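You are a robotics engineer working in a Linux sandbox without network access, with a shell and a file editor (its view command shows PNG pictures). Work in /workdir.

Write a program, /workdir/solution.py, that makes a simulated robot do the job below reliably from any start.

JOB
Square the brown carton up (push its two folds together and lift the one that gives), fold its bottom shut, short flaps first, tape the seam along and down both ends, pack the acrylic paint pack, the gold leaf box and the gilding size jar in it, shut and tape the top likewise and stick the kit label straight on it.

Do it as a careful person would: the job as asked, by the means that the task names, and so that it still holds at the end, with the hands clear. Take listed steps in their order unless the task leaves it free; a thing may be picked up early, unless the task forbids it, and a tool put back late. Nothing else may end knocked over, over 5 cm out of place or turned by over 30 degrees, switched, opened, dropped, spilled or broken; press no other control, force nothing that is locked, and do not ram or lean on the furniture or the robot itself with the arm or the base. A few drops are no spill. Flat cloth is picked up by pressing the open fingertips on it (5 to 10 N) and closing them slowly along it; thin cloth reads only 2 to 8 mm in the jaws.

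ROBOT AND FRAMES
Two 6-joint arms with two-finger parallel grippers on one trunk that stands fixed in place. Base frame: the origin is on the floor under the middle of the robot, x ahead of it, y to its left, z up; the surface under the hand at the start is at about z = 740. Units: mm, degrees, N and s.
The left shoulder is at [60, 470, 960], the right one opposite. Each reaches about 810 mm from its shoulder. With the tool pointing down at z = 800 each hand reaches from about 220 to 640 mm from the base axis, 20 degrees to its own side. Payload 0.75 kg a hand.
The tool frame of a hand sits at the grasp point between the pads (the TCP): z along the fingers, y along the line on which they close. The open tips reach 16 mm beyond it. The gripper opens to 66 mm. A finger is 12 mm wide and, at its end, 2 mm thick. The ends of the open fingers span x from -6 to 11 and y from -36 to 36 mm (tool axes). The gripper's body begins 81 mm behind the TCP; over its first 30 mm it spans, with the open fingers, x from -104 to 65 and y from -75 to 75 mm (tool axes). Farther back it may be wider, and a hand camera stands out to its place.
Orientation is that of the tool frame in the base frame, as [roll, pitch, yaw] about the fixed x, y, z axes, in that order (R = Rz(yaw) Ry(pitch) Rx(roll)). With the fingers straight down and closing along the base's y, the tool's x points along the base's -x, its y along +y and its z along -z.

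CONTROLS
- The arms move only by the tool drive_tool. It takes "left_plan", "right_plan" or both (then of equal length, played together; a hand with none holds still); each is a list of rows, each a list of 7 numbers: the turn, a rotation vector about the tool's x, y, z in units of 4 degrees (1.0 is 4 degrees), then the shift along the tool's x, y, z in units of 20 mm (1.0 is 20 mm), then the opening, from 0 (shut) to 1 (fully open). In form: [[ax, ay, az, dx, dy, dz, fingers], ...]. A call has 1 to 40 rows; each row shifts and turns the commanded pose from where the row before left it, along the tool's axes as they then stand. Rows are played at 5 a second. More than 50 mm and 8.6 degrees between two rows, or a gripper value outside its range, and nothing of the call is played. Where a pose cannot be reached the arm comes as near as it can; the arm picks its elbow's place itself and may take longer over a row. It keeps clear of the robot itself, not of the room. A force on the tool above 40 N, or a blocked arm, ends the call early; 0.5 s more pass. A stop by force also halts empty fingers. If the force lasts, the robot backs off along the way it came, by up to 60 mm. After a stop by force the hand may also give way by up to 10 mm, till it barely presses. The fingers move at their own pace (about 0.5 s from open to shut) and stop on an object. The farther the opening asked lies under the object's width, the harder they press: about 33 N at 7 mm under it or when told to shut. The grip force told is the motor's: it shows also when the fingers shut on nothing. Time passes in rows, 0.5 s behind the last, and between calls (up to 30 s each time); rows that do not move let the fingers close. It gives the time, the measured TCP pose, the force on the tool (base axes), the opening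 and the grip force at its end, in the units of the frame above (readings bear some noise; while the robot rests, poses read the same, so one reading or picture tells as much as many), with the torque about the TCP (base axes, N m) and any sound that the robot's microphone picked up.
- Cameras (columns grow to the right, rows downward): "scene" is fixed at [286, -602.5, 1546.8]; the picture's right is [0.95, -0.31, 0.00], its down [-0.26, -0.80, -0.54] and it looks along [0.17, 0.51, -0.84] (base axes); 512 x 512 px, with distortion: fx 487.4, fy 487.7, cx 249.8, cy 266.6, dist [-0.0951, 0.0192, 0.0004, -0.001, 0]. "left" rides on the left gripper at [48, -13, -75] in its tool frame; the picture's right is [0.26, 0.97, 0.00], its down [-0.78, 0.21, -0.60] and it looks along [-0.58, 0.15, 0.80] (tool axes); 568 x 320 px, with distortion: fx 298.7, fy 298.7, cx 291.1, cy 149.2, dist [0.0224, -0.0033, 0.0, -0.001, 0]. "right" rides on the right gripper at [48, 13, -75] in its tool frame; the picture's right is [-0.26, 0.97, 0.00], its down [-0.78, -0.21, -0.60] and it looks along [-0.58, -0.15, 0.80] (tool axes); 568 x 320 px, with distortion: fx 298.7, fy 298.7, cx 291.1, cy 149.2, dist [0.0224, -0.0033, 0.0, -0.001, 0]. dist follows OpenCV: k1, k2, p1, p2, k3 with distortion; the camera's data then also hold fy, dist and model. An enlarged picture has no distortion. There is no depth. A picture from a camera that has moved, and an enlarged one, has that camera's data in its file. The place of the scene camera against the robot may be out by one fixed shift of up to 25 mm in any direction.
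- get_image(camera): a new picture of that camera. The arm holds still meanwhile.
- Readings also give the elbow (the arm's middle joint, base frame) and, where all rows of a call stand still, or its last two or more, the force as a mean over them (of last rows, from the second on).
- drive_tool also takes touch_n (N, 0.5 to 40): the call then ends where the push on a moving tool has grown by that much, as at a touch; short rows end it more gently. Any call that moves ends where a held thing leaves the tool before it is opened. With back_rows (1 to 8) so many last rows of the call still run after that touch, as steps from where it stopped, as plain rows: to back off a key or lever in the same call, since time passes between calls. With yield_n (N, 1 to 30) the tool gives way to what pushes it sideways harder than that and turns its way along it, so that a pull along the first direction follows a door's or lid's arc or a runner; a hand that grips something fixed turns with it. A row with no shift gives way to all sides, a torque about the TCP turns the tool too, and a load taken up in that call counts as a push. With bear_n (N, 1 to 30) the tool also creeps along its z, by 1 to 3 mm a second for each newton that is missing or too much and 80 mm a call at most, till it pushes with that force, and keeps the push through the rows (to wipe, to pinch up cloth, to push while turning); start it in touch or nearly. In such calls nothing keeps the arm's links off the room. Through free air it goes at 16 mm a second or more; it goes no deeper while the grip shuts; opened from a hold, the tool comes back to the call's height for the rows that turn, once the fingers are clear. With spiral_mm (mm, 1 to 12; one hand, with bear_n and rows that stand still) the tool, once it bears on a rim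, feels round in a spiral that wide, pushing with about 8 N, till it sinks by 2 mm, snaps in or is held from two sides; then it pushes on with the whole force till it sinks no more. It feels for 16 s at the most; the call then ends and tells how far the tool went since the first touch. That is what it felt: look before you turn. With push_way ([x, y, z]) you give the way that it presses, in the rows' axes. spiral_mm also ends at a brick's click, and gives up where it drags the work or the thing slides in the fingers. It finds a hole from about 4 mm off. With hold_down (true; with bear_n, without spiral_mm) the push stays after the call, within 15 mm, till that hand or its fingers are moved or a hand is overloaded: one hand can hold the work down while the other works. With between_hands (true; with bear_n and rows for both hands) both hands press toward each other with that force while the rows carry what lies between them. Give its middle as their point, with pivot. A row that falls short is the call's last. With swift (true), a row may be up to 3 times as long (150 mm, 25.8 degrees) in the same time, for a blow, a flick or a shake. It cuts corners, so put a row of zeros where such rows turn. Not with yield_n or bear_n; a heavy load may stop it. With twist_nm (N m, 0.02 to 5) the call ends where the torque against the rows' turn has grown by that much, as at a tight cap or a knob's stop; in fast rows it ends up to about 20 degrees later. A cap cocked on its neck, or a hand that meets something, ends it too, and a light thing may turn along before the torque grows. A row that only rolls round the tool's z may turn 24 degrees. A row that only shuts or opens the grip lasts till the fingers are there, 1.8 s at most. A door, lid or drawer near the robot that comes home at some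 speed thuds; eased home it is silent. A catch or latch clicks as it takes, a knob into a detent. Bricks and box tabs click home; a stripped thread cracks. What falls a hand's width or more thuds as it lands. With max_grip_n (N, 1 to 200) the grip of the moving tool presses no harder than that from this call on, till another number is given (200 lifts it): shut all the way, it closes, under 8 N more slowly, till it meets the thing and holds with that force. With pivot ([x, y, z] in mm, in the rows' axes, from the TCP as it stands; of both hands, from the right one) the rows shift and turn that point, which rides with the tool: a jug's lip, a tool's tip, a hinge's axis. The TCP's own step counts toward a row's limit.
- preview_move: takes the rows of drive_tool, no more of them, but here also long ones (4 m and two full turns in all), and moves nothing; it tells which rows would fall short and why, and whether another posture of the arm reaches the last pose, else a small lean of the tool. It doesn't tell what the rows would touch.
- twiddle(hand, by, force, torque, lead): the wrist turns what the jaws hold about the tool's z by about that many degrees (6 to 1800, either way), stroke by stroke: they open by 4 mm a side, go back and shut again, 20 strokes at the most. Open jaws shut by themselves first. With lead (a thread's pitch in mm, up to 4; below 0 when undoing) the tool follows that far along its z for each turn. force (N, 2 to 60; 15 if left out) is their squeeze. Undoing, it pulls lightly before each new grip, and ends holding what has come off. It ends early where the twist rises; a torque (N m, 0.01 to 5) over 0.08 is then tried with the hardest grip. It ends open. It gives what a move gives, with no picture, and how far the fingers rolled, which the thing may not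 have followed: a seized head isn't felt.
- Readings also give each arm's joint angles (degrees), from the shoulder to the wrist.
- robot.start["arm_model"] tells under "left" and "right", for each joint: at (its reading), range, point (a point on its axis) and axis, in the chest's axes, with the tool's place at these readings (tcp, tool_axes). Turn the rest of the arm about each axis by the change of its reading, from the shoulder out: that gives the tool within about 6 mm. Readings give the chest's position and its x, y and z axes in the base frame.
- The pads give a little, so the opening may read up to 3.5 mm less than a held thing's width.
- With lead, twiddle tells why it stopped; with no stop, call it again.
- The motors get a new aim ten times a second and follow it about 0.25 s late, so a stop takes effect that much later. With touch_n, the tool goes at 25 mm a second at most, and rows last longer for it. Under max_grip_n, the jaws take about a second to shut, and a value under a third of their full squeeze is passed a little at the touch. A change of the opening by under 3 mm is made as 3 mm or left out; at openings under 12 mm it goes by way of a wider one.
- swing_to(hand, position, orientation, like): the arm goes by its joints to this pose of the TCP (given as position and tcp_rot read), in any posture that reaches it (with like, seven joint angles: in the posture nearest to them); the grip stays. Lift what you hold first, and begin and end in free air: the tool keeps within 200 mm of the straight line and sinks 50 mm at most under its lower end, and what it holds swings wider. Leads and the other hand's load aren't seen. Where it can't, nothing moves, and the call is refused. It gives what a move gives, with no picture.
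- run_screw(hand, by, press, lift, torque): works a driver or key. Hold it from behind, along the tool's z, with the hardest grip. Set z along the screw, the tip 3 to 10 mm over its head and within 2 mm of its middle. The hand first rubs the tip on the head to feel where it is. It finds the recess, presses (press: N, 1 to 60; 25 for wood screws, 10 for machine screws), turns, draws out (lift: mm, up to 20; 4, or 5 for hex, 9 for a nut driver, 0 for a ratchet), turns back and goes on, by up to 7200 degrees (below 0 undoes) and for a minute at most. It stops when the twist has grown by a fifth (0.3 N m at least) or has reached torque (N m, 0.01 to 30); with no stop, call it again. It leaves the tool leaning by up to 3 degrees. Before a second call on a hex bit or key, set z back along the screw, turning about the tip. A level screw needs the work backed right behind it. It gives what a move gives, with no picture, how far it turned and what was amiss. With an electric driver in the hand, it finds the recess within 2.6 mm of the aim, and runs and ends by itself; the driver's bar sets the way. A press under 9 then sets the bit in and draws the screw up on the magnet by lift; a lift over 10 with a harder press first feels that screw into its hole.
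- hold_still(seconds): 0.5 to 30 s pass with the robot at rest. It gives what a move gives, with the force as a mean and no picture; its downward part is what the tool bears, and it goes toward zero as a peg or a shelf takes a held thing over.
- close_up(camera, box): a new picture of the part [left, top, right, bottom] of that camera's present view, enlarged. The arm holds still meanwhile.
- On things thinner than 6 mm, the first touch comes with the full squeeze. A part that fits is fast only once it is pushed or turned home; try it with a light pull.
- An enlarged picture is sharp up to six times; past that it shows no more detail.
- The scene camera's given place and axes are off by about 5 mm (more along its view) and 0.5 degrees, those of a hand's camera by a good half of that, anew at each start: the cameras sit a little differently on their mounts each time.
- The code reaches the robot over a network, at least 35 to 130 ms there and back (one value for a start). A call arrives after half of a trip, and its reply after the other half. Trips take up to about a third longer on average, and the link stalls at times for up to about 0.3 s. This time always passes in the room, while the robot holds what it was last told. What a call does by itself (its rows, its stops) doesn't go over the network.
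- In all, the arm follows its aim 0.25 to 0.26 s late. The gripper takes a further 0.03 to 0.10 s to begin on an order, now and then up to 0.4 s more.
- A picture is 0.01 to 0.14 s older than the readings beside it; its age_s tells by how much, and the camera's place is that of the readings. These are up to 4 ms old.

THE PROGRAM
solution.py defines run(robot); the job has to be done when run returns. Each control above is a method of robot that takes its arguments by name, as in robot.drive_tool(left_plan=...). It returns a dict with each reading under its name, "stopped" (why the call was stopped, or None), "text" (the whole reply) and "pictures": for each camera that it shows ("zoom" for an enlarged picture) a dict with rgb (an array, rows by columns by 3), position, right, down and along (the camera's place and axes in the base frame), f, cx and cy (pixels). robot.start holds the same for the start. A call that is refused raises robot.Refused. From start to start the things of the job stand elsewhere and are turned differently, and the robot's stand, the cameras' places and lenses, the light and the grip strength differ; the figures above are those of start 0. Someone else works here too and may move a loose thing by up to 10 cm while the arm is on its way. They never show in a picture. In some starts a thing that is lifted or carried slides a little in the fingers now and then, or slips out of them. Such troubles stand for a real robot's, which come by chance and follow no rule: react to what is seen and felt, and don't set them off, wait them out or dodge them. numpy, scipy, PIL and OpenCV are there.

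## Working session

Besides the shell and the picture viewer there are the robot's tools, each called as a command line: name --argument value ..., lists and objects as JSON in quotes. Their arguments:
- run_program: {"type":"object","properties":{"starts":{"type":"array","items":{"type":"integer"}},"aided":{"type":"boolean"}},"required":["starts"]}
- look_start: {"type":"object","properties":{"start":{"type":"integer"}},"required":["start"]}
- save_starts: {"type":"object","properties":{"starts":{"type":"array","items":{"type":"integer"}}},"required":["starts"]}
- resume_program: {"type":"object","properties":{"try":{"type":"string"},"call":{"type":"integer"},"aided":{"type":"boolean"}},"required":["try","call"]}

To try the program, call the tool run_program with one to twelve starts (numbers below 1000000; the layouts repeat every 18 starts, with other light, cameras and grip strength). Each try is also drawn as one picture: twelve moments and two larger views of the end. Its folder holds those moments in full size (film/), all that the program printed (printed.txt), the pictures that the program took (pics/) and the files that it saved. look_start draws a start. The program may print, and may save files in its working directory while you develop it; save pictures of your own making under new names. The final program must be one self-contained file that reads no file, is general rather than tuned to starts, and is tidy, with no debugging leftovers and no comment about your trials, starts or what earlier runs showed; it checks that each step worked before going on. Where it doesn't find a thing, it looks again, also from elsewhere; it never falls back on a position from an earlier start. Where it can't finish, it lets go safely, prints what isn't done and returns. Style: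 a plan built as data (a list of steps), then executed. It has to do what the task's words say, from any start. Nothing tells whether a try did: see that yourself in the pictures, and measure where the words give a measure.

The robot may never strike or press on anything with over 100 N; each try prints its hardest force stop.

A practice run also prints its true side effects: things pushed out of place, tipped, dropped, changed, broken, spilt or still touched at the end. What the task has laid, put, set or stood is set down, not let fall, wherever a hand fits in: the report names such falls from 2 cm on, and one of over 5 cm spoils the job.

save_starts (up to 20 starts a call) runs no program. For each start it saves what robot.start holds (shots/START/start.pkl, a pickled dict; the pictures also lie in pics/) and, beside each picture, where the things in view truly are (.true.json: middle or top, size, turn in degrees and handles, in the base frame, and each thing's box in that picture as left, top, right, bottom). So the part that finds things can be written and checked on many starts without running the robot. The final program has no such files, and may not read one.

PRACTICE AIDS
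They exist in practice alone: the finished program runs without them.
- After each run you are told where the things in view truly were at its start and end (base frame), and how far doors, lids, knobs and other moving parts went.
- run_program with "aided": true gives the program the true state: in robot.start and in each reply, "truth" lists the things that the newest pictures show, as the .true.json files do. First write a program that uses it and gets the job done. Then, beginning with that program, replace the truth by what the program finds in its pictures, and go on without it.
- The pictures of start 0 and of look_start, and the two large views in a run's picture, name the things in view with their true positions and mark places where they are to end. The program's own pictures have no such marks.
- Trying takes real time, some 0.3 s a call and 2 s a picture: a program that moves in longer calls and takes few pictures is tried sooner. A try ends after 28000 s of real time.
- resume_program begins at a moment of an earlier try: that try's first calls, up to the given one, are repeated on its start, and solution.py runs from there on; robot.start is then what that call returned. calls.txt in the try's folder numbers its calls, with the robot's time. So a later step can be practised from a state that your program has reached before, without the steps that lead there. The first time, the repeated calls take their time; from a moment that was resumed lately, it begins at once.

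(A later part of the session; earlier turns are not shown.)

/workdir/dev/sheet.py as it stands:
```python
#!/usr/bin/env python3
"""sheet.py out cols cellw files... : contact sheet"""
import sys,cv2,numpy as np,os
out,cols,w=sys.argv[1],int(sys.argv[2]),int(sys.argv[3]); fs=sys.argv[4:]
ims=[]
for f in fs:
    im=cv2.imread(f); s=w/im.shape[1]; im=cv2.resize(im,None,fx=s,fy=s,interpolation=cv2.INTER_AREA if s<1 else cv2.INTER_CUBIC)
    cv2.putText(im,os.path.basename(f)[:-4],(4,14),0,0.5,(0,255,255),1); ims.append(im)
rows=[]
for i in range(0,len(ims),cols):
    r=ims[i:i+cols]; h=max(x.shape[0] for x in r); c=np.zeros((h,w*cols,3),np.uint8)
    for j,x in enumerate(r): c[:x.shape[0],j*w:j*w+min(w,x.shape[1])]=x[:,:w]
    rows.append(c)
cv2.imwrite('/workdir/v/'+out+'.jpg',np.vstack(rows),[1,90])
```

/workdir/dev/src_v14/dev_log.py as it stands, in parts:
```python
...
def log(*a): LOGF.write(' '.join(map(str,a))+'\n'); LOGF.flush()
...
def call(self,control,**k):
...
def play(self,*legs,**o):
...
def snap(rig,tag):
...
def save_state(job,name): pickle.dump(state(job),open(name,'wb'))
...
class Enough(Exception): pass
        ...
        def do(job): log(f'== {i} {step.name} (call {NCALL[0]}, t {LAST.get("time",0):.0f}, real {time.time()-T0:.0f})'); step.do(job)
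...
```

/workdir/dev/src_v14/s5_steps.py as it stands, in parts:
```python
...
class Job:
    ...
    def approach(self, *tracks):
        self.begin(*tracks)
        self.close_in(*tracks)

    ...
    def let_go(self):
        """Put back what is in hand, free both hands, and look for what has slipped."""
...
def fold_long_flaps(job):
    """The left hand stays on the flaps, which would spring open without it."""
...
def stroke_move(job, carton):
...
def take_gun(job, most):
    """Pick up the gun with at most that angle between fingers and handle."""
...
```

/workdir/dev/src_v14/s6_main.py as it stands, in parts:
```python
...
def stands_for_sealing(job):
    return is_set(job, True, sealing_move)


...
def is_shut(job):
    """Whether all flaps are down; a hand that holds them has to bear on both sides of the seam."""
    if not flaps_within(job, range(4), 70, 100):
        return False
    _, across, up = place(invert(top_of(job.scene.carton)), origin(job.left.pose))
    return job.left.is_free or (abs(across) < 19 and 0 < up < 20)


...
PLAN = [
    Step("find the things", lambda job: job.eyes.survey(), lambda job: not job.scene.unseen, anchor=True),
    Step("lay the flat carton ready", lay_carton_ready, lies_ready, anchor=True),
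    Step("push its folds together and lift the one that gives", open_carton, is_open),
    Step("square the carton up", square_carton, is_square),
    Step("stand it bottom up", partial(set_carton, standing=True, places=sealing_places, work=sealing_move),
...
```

```bash
cd /workdir; python dev/sheet.py a 3 540 runs/117_start3009/pics/356_right.png runs/117_start3009/pics/357_scene.png runs/117_start3009/pics/364_right.png runs/116_start3009/pics/360_scene.png runs/116_start3009/pics/361_right.png; ls runs/116_start3009 runs/116_start3009/film
```

```text
runs/116_start3009:
calls.txt
film
film.png
pics
printed.txt
solution.py

runs/116_start3009/film:
00_0s.png
01_42s.png
02_64s.png
03_91s.png
04_131s.png
05_167s.png
06_262s.png
07_314s.png
08_392s.png
09_490s.png
10_575s.png
11_654s.png
```

View /workdir/v/a.jpg

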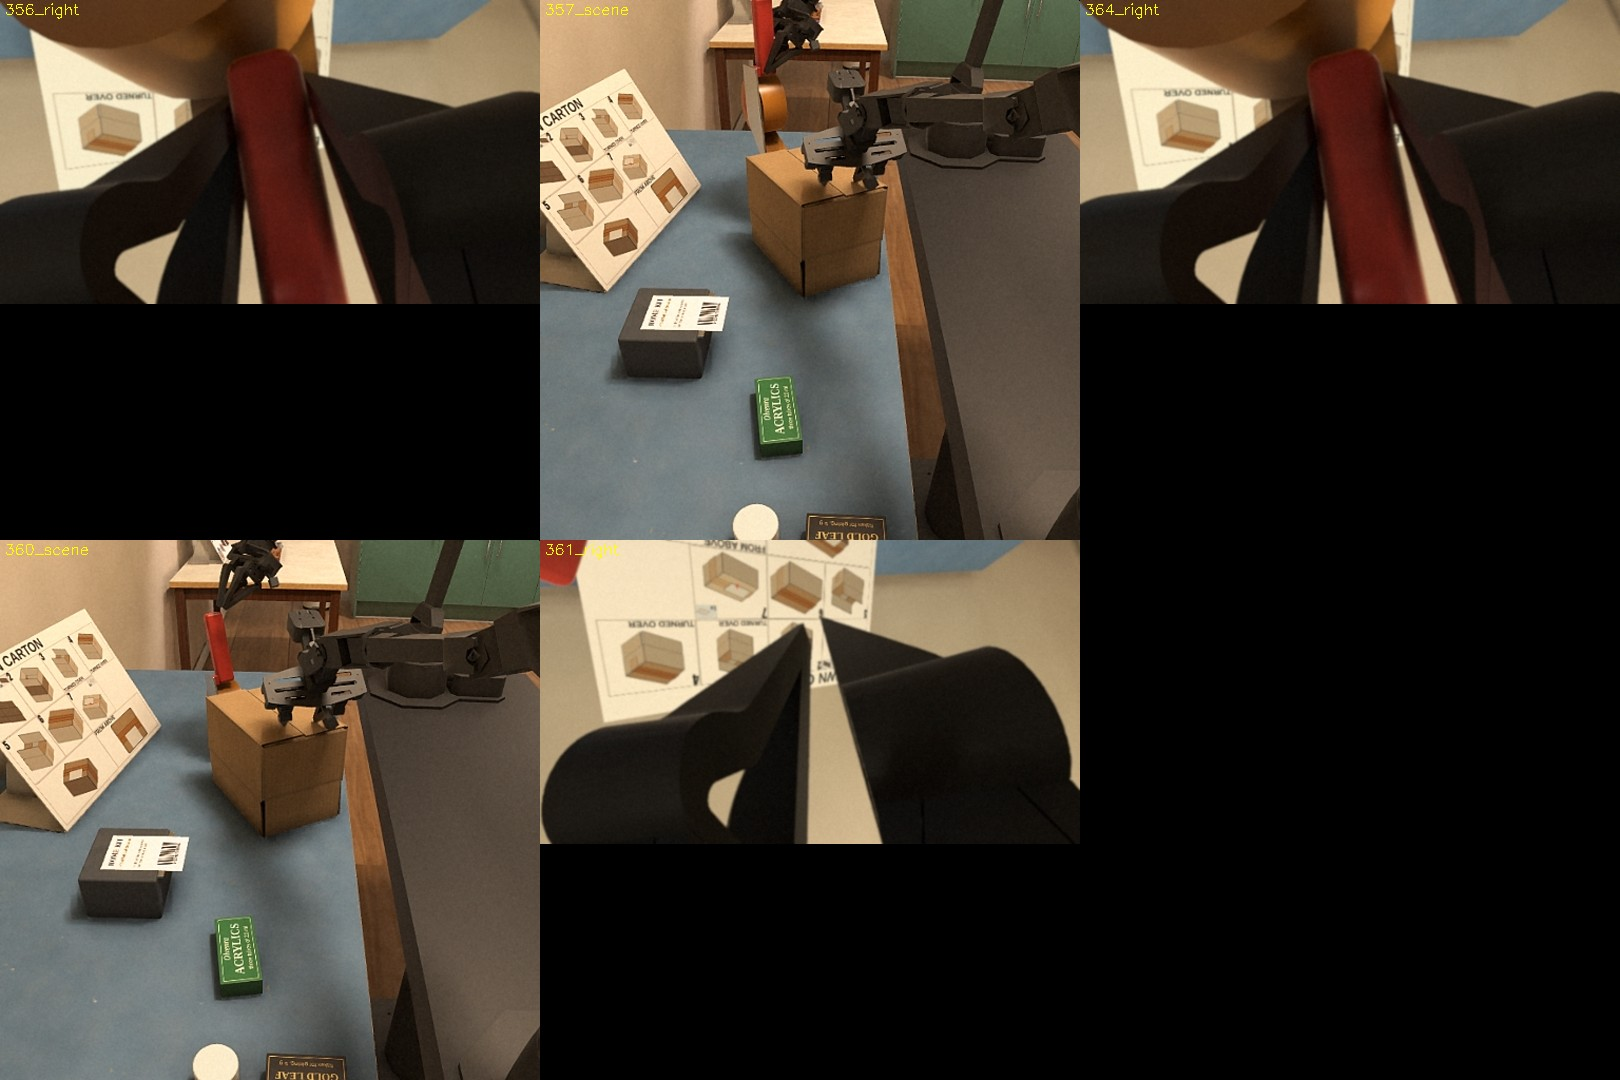

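```bash
cd /workdir; cat src/build.sh; sed -n 1,48p src/dev_log.py | cut -c1-260; sed -n 87,182p src/dev_log.py | cut -c1-260
```

```text
#!/bin/bash
# build.sh 'json cfg' extra files...
cd /workdir/src; echo "$1" > cfg.json; shift
cat s1_geom.py s2_arm.py s3_world.py s4_*.py s5_*.py s6_main.py dev_common.py dev_log.py "$@" > ../solution.py
python -m py_compile ../solution.py
python - <<'P'
import json,pickle
c=json.load(open('cfg.json'))
if c.get('from'): print('resume',c['from'],pickle.load(open(f"/workdir/runs/{c['from']}/ck{c['first']:02d}.pkl",'rb'))['n'])
P


# ---- logging and checkpoints
import re
CFG = json.load(open('/workdir/src/cfg.json'))
STRENGTH={}; T0=time.time(); LOGF = open('log.txt','w'); NCALL=[0]; LAST={}; TRUTH={}
def log(*a): LOGF.write(' '.join(map(str,a))+'\n'); LOGF.flush()
_call=Rig.call
def call(self,control,**k):
    if NCALL[0]==CFG.get('calls'): NCALL[0]+=1; raise Enough()
    NCALL[0]+=1; r=_call(self,control,**k); LAST.update(r)
    for h in('left','right'): STRENGTH[h]=max(STRENGTH.get(h,0),r.get(h+'_grip_force',0))
    for t in r.get('truth') or []:
        if r.get('pictures'): TRUTH[t['name']]=FRESH[t['name']]=t
    for l in r['text'].split('\n'):
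        if l.startswith('heard'): log('     ',l)
        elif control in('drive_tool','swing_to') and l.strip() and not re.match(r'(time|left|right|chest|truth|stops so)',l) and not r.get('stopped'): log('      TEXT',NCALL[0],l[:260])
    if r.get('stopped'): log('      STOP',r['stopped'])
    return r
Rig.call=call
def status(a):
    e=invert(a.target)@a.pose
    return f"{a.name[0]} {origin(a.pose).round().astype(int)} e{origin(a.pose)-origin(a.target)} r{np.linalg.norm(turn_of(e)):.1f} F{np.round(LAST.get(a.name+'_force',[0])).astype(int)} w{a.width:.1f}"+(f' q{a.joints.round().astype(int)} dq{(a.joints-a.row[:6]
_play=Rig.play
def play(self,*legs,**o):
    if legs[0].name in CFG.get('split',[]) and len(legs[0].stretches)>CFG.get('chunk',1):
        k=CFG.get('chunk',1)
        for i in range(0,len(legs[0].stretches),k):
            play(self,*(l._replace(stretches=l.stretches[i:i+k]) for l in legs),**o)
        return
    try: _play(self,*legs,**o)
    finally:
        if legs[0].name not in CFG.get('mute',['near','leave','in','shut','open','above','up']): log(f"  {NCALL[0]:4d} {legs[0].name:8s}",' | '.join(status(l.arm) for l in legs))
    if legs[0].name in CFG.get('snap',[]) : snap(self,legs[0].name)
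Rig.play=play
def snap(rig,tag):
    if 'zoom' in CFG and tag not in('carton','items'): r=rig.call('close_up',camera='scene',box=CFG['zoom']); im=r['pictures']['zoom']
    else: r=rig.call('get_image',camera='scene'); im=r['pictures']['scene']
    cv2.imwrite(f'snap_{NCALL[0]:04d}_{tag}.jpg',im['rgb'][...,::-1])
    if r.get('truth'):
        c=true_carton(r['truth'])
        if rig.right.load.weight==GUN_WEIGHT: log('       gun',true_roller(r['truth']))
        log('       true',*([[t['centre'],t.get('yaw'),t.get('tilt')] for t in r['truth'] if t['name'] in CFG['watch']] if 'watch' in CFG else [show(c) if c else None]))
        for a in rig.arms:
            for t in r['truth']:
                if a.load.weight and t['name'] in CFG.get('watch',[]) and 'carton' not in t['name']: log('       in hand',place(invert(a.pose),place(GAUGE[0],t['centre'])))
    for h in CFG.get('hands',[]): cv2.imwrite(f'snap_{NCALL[0]:04d}_{tag}_{h}.jpg',rig.call('get_image',camera=h)['pictures'][h]['rgb'][...,::-1])
    return r
def versus(thing):
    if thing.pose is None: return 'none'
    if isinstance(thing,Carton):
        t=true_carton(FRESH.values())
        if t is None: return show(thing)
        t=t.at(GAUGE[0]@t.pose); return show(thing)+'\n             true '+show(t)
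    n={'tape gun':'red tape gun','label feeder':'kit label'}.get(thing.name,thing.name); c=origin(thing.boxes()[0].pose if n=='kit label' else thing.pose); s=f'{thing.name} {c[:2]} {heading(thing.pose):.0f}'
    t=FRESH.get(n)
    if t and n!='leaflet': s+=f" err {(c-place(GAUGE[0],t['centre']))[:2]} {wrap(heading(thing.pose)-t['yaw']-90*(n=='kit label')-heading(GAUGE[0]),180) if thing.turns else 0:.1f}"
    return s
FITS=[]; SHOTS=[]
_P=Picture.__init__
def _pinit(s,camera,shot,body):
    _P(s,camera,shot,body); s.shot=shot; s.n=NCALL[0]; SHOTS[:]=[shot]
    if CFG.get('rec'): pickle.dump(dict(cam=camera.name,shot=shot,body=body,read=s.read),open(f'p{NCALL[0]:04d}.pkl','wb'))
Picture.__init__=_pinit
_refine=Eyes.refine
def refine(s,thing,pictures,*a,**k):
    r=_refine(s,thing,pictures,*a,**k); FITS[:]=[f for f in FITS if f[1] is pictures]+[(r,pictures,s.surroundings(thing))]; return r
Eyes.refine=refine
def spy(name):
    old=getattr(Eyes,name)
    def new(s,thing,*a,**k):
        FITS.clear(); FRESH.clear(); n=NCALL[0]; r='raised'
        try: r=old(s,thing,*a,**k); return r
        finally:
            if FITS:
                last=[f for f in FITS if f[1] is FITS[-1][1]]; b=max(last,key=lambda f:f[0].fit.score); f=b[0].fit
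                log(f'    {n:4d} {name} {r} [{f.matched}/{f.shown} d{f.doubt:.1f} n{len(FITS)} p{len(b[1])}]',versus(thing))
                cv2.imwrite(f'look_{n:04d}_{name}.jpg',strip([draw(p,b[0].thing.boxes(),b[2]) for p in b[1][-4:]]))
    setattr(Eyes,name,new)
spy('find'); spy('confirm'); spy('update')
JOB=[]
_ji=Job.__init__
def ji(s,r): _ji(s,r); JOB.append(s)
Job.__init__=ji
def seam_frame(): return invert(top_of(JOB[0].scene.carton)@shift(z=CARD/2))
def true_roller(truth):
    for t in truth:
        if 'tape gun' in t['name']:
            f=lambda p: place(seam_frame(),place(GAUGE[0],p)); c,h=f(t['centre']),f(t['handles'][0])
            s2=azimuth((c-h)[[0,2]])+np.degrees(math.atan2(17.5,93)); r=c[[0,2]]+141*vec(cos(s2),sin(s2))-50*vec(sin(s2),-cos(s2))
            return f'true slant {s2:.0f} roller [{r[0]:.0f} {c[1]+1.5*(c[1]-h[1]):.0f} {r[1]:.0f}]'
_ih=Eyes.in_hand
def in_hand(s,thing,arm,grip):
    FRESH.clear(); n=NCALL[0]; g=s.glance; P=[]; s.glance=lambda *a:(P.extend(g(*a)),P)[1]
    r=_ih(s,thing,arm,grip); del s.glance; F=seam_frame()
    log(f'    {n:4d} in_hand [{r.fit.matched}/{r.fit.shown} p{len(P)}]',r.fit.values,'nominal',place(F@arm.pose@invert(grip),ROLLER).round(),'seen',place(F@r.thing.pose,ROLLER).round(),true_roller(FRESH.values()))
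    cv2.imwrite(f'look_{n:04d}_inhand.jpg',strip([draw(p,r.thing.boxes(),BACKDROP) for p in P]))
    return r
Eyes.in_hand=in_hand
def told(name):
    old=globals()[name]
    def new(job,*a): n=NCALL[0]; r=old(job,*a); log(f'    {n:4d} {name} {r} ({NCALL[0]-n} calls)'); cv2.imwrite(f'look_{n:04d}_{name}.jpg',SHOTS[-1]['rgb'][...,::-1]); return r
    globals()[name]=new
told('tape_shows'); told('item_shows'); told('label_skew')
_survey=Eyes.survey
def survey(s):
    _survey(s); FRESH.update(TRUTH); t=true_carton(TRUTH.values())
    if t: GAUGE[0]=s.scene.carton.pose@invert(tidy(t).pose)
    log('    edges',s.scene.near_edge,s.scene.left_edge,'gauge',place(GAUGE[0],(400,-100,740))-(400,-100,740),f'{heading(GAUGE[0]):.1f}','offs',*(a.offsets for a in s.rig.arms))
    for th in s.scene.things(): log('      ',versus(th).split('\n')[0])
Eyes.survey=survey
_cal=Eyes.calibrate
def calibrate(s,*a): r=_cal(s,*a); f=_refine(s,r,a[1]).fit; log('    calibrated',f.matched,f.shown,len(a[1])); return r
Eyes.calibrate=calibrate
class Enough(Exception): pass
def run(robot):
    import traceback,builtins
    first=CFG.get('first',0)
    if CFG.get('from'): robot.start['pictures']=pickle.load(open(f"/workdir/runs/{CFG['from']}/start.pkl",'rb'))['pictures']
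    pickle.dump(dict(robot.start),open('start.pkl','wb'))
    job=Job(robot); count=[0]
    if CFG.get('from'): load_state(job,f"/workdir/runs/{CFG['from']}/ck{first:02d}.pkl")
    def say(*a):
        log('!!',*a); builtins.print(*a)
        if 'Setback' in a[0]:
            if not isinstance(sys.exc_info()[1],Trouble): log(traceback.format_exc(limit=-4))
            snap(job.rig,'setback'); count[0]+=1
            if count[0]>CFG.get('setbacks',99): raise Enough()
    globals()['print']=say
    def wrapped(i,step):
        def do(job): log(f'== {i} {step.name} (call {NCALL[0]}, t {LAST.get("time",0):.0f}, real {time.time()-T0:.0f})'); step.do(job)
        def check(job):
            r=step.check(job)
            if r and not os.path.exists(f'ck{i+1:02d}.pkl'): save_state(job,f'ck{i+1:02d}.pkl')
            return r
        return step._replace(do=do,check=check)
    try:
        plan=[wrapped(i,s) for i,s in enumerate(PLAN)][first:CFG.get('upto',99)]
        for step in work_through(job,plan): print('Not done:',step.name)
        if 'experiment' in globals(): experiment(job)
        log('end',NCALL[0],STRENGTH,f'real {time.time()-T0:.0f}'); save_state(job,'ck99.pkl')
    except Enough: log('enough')
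    except Exception:
        log(traceback.format_exc(limit=-4)); snap(job.rig,'fail')
```

```bash
mkdir -p /workdir/dev/x; cd /workdir; cat > dev/x/refold.py <<'P'

def experiment(job):
    job.retries = 1
    for k in range(3):
        log(f'== 6 refold {k} (call {NCALL[0]})')
        try:
            job.let_go()
            if not stands_for_sealing(job): log('NOT SET'); PLAN[4].do(job)
            fold_long_flaps(job)
            log('shut', is_shut(job))
        except Trouble as t:
            log('!! refold', t); snap(job.rig, 'miss')
    job.retries = 0
    log(f'== 7 drop (call {NCALL[0]})')
    try:
        move, dip = stroke_move(job, job.scene.carton); stroke = move.tracks[0]
        take_gun(job, dip); job.approach(stroke); job.play('seat', stroke); job.play('round', stroke)
        job.robot = job.rig.robot
        job.rig.call('drive_tool', right_plan=[[0,0,0,0,0,0,.5]]*2)
        job.rig.call('drive_tool', right_plan=[[0,0,0,0,0,0,0]]*8)
        job.right.row[6] = 0
        save_state(job, 'ck50.pkl')
        try: job.let_go()
        except Trouble as t: log('!! let_go', t)
        log('GUN', TRUTH.get('red tape gun'))
    except Trouble as t:
        log('!! drop', t)
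P
cd src; ./build.sh '{"rec":1,"setbacks":7,"upto":7,"mute":["near","above","up","open"],"snap":["in"],"hands":["right"]}' ../dev/x/refold.py
```

```text
(no output)
```

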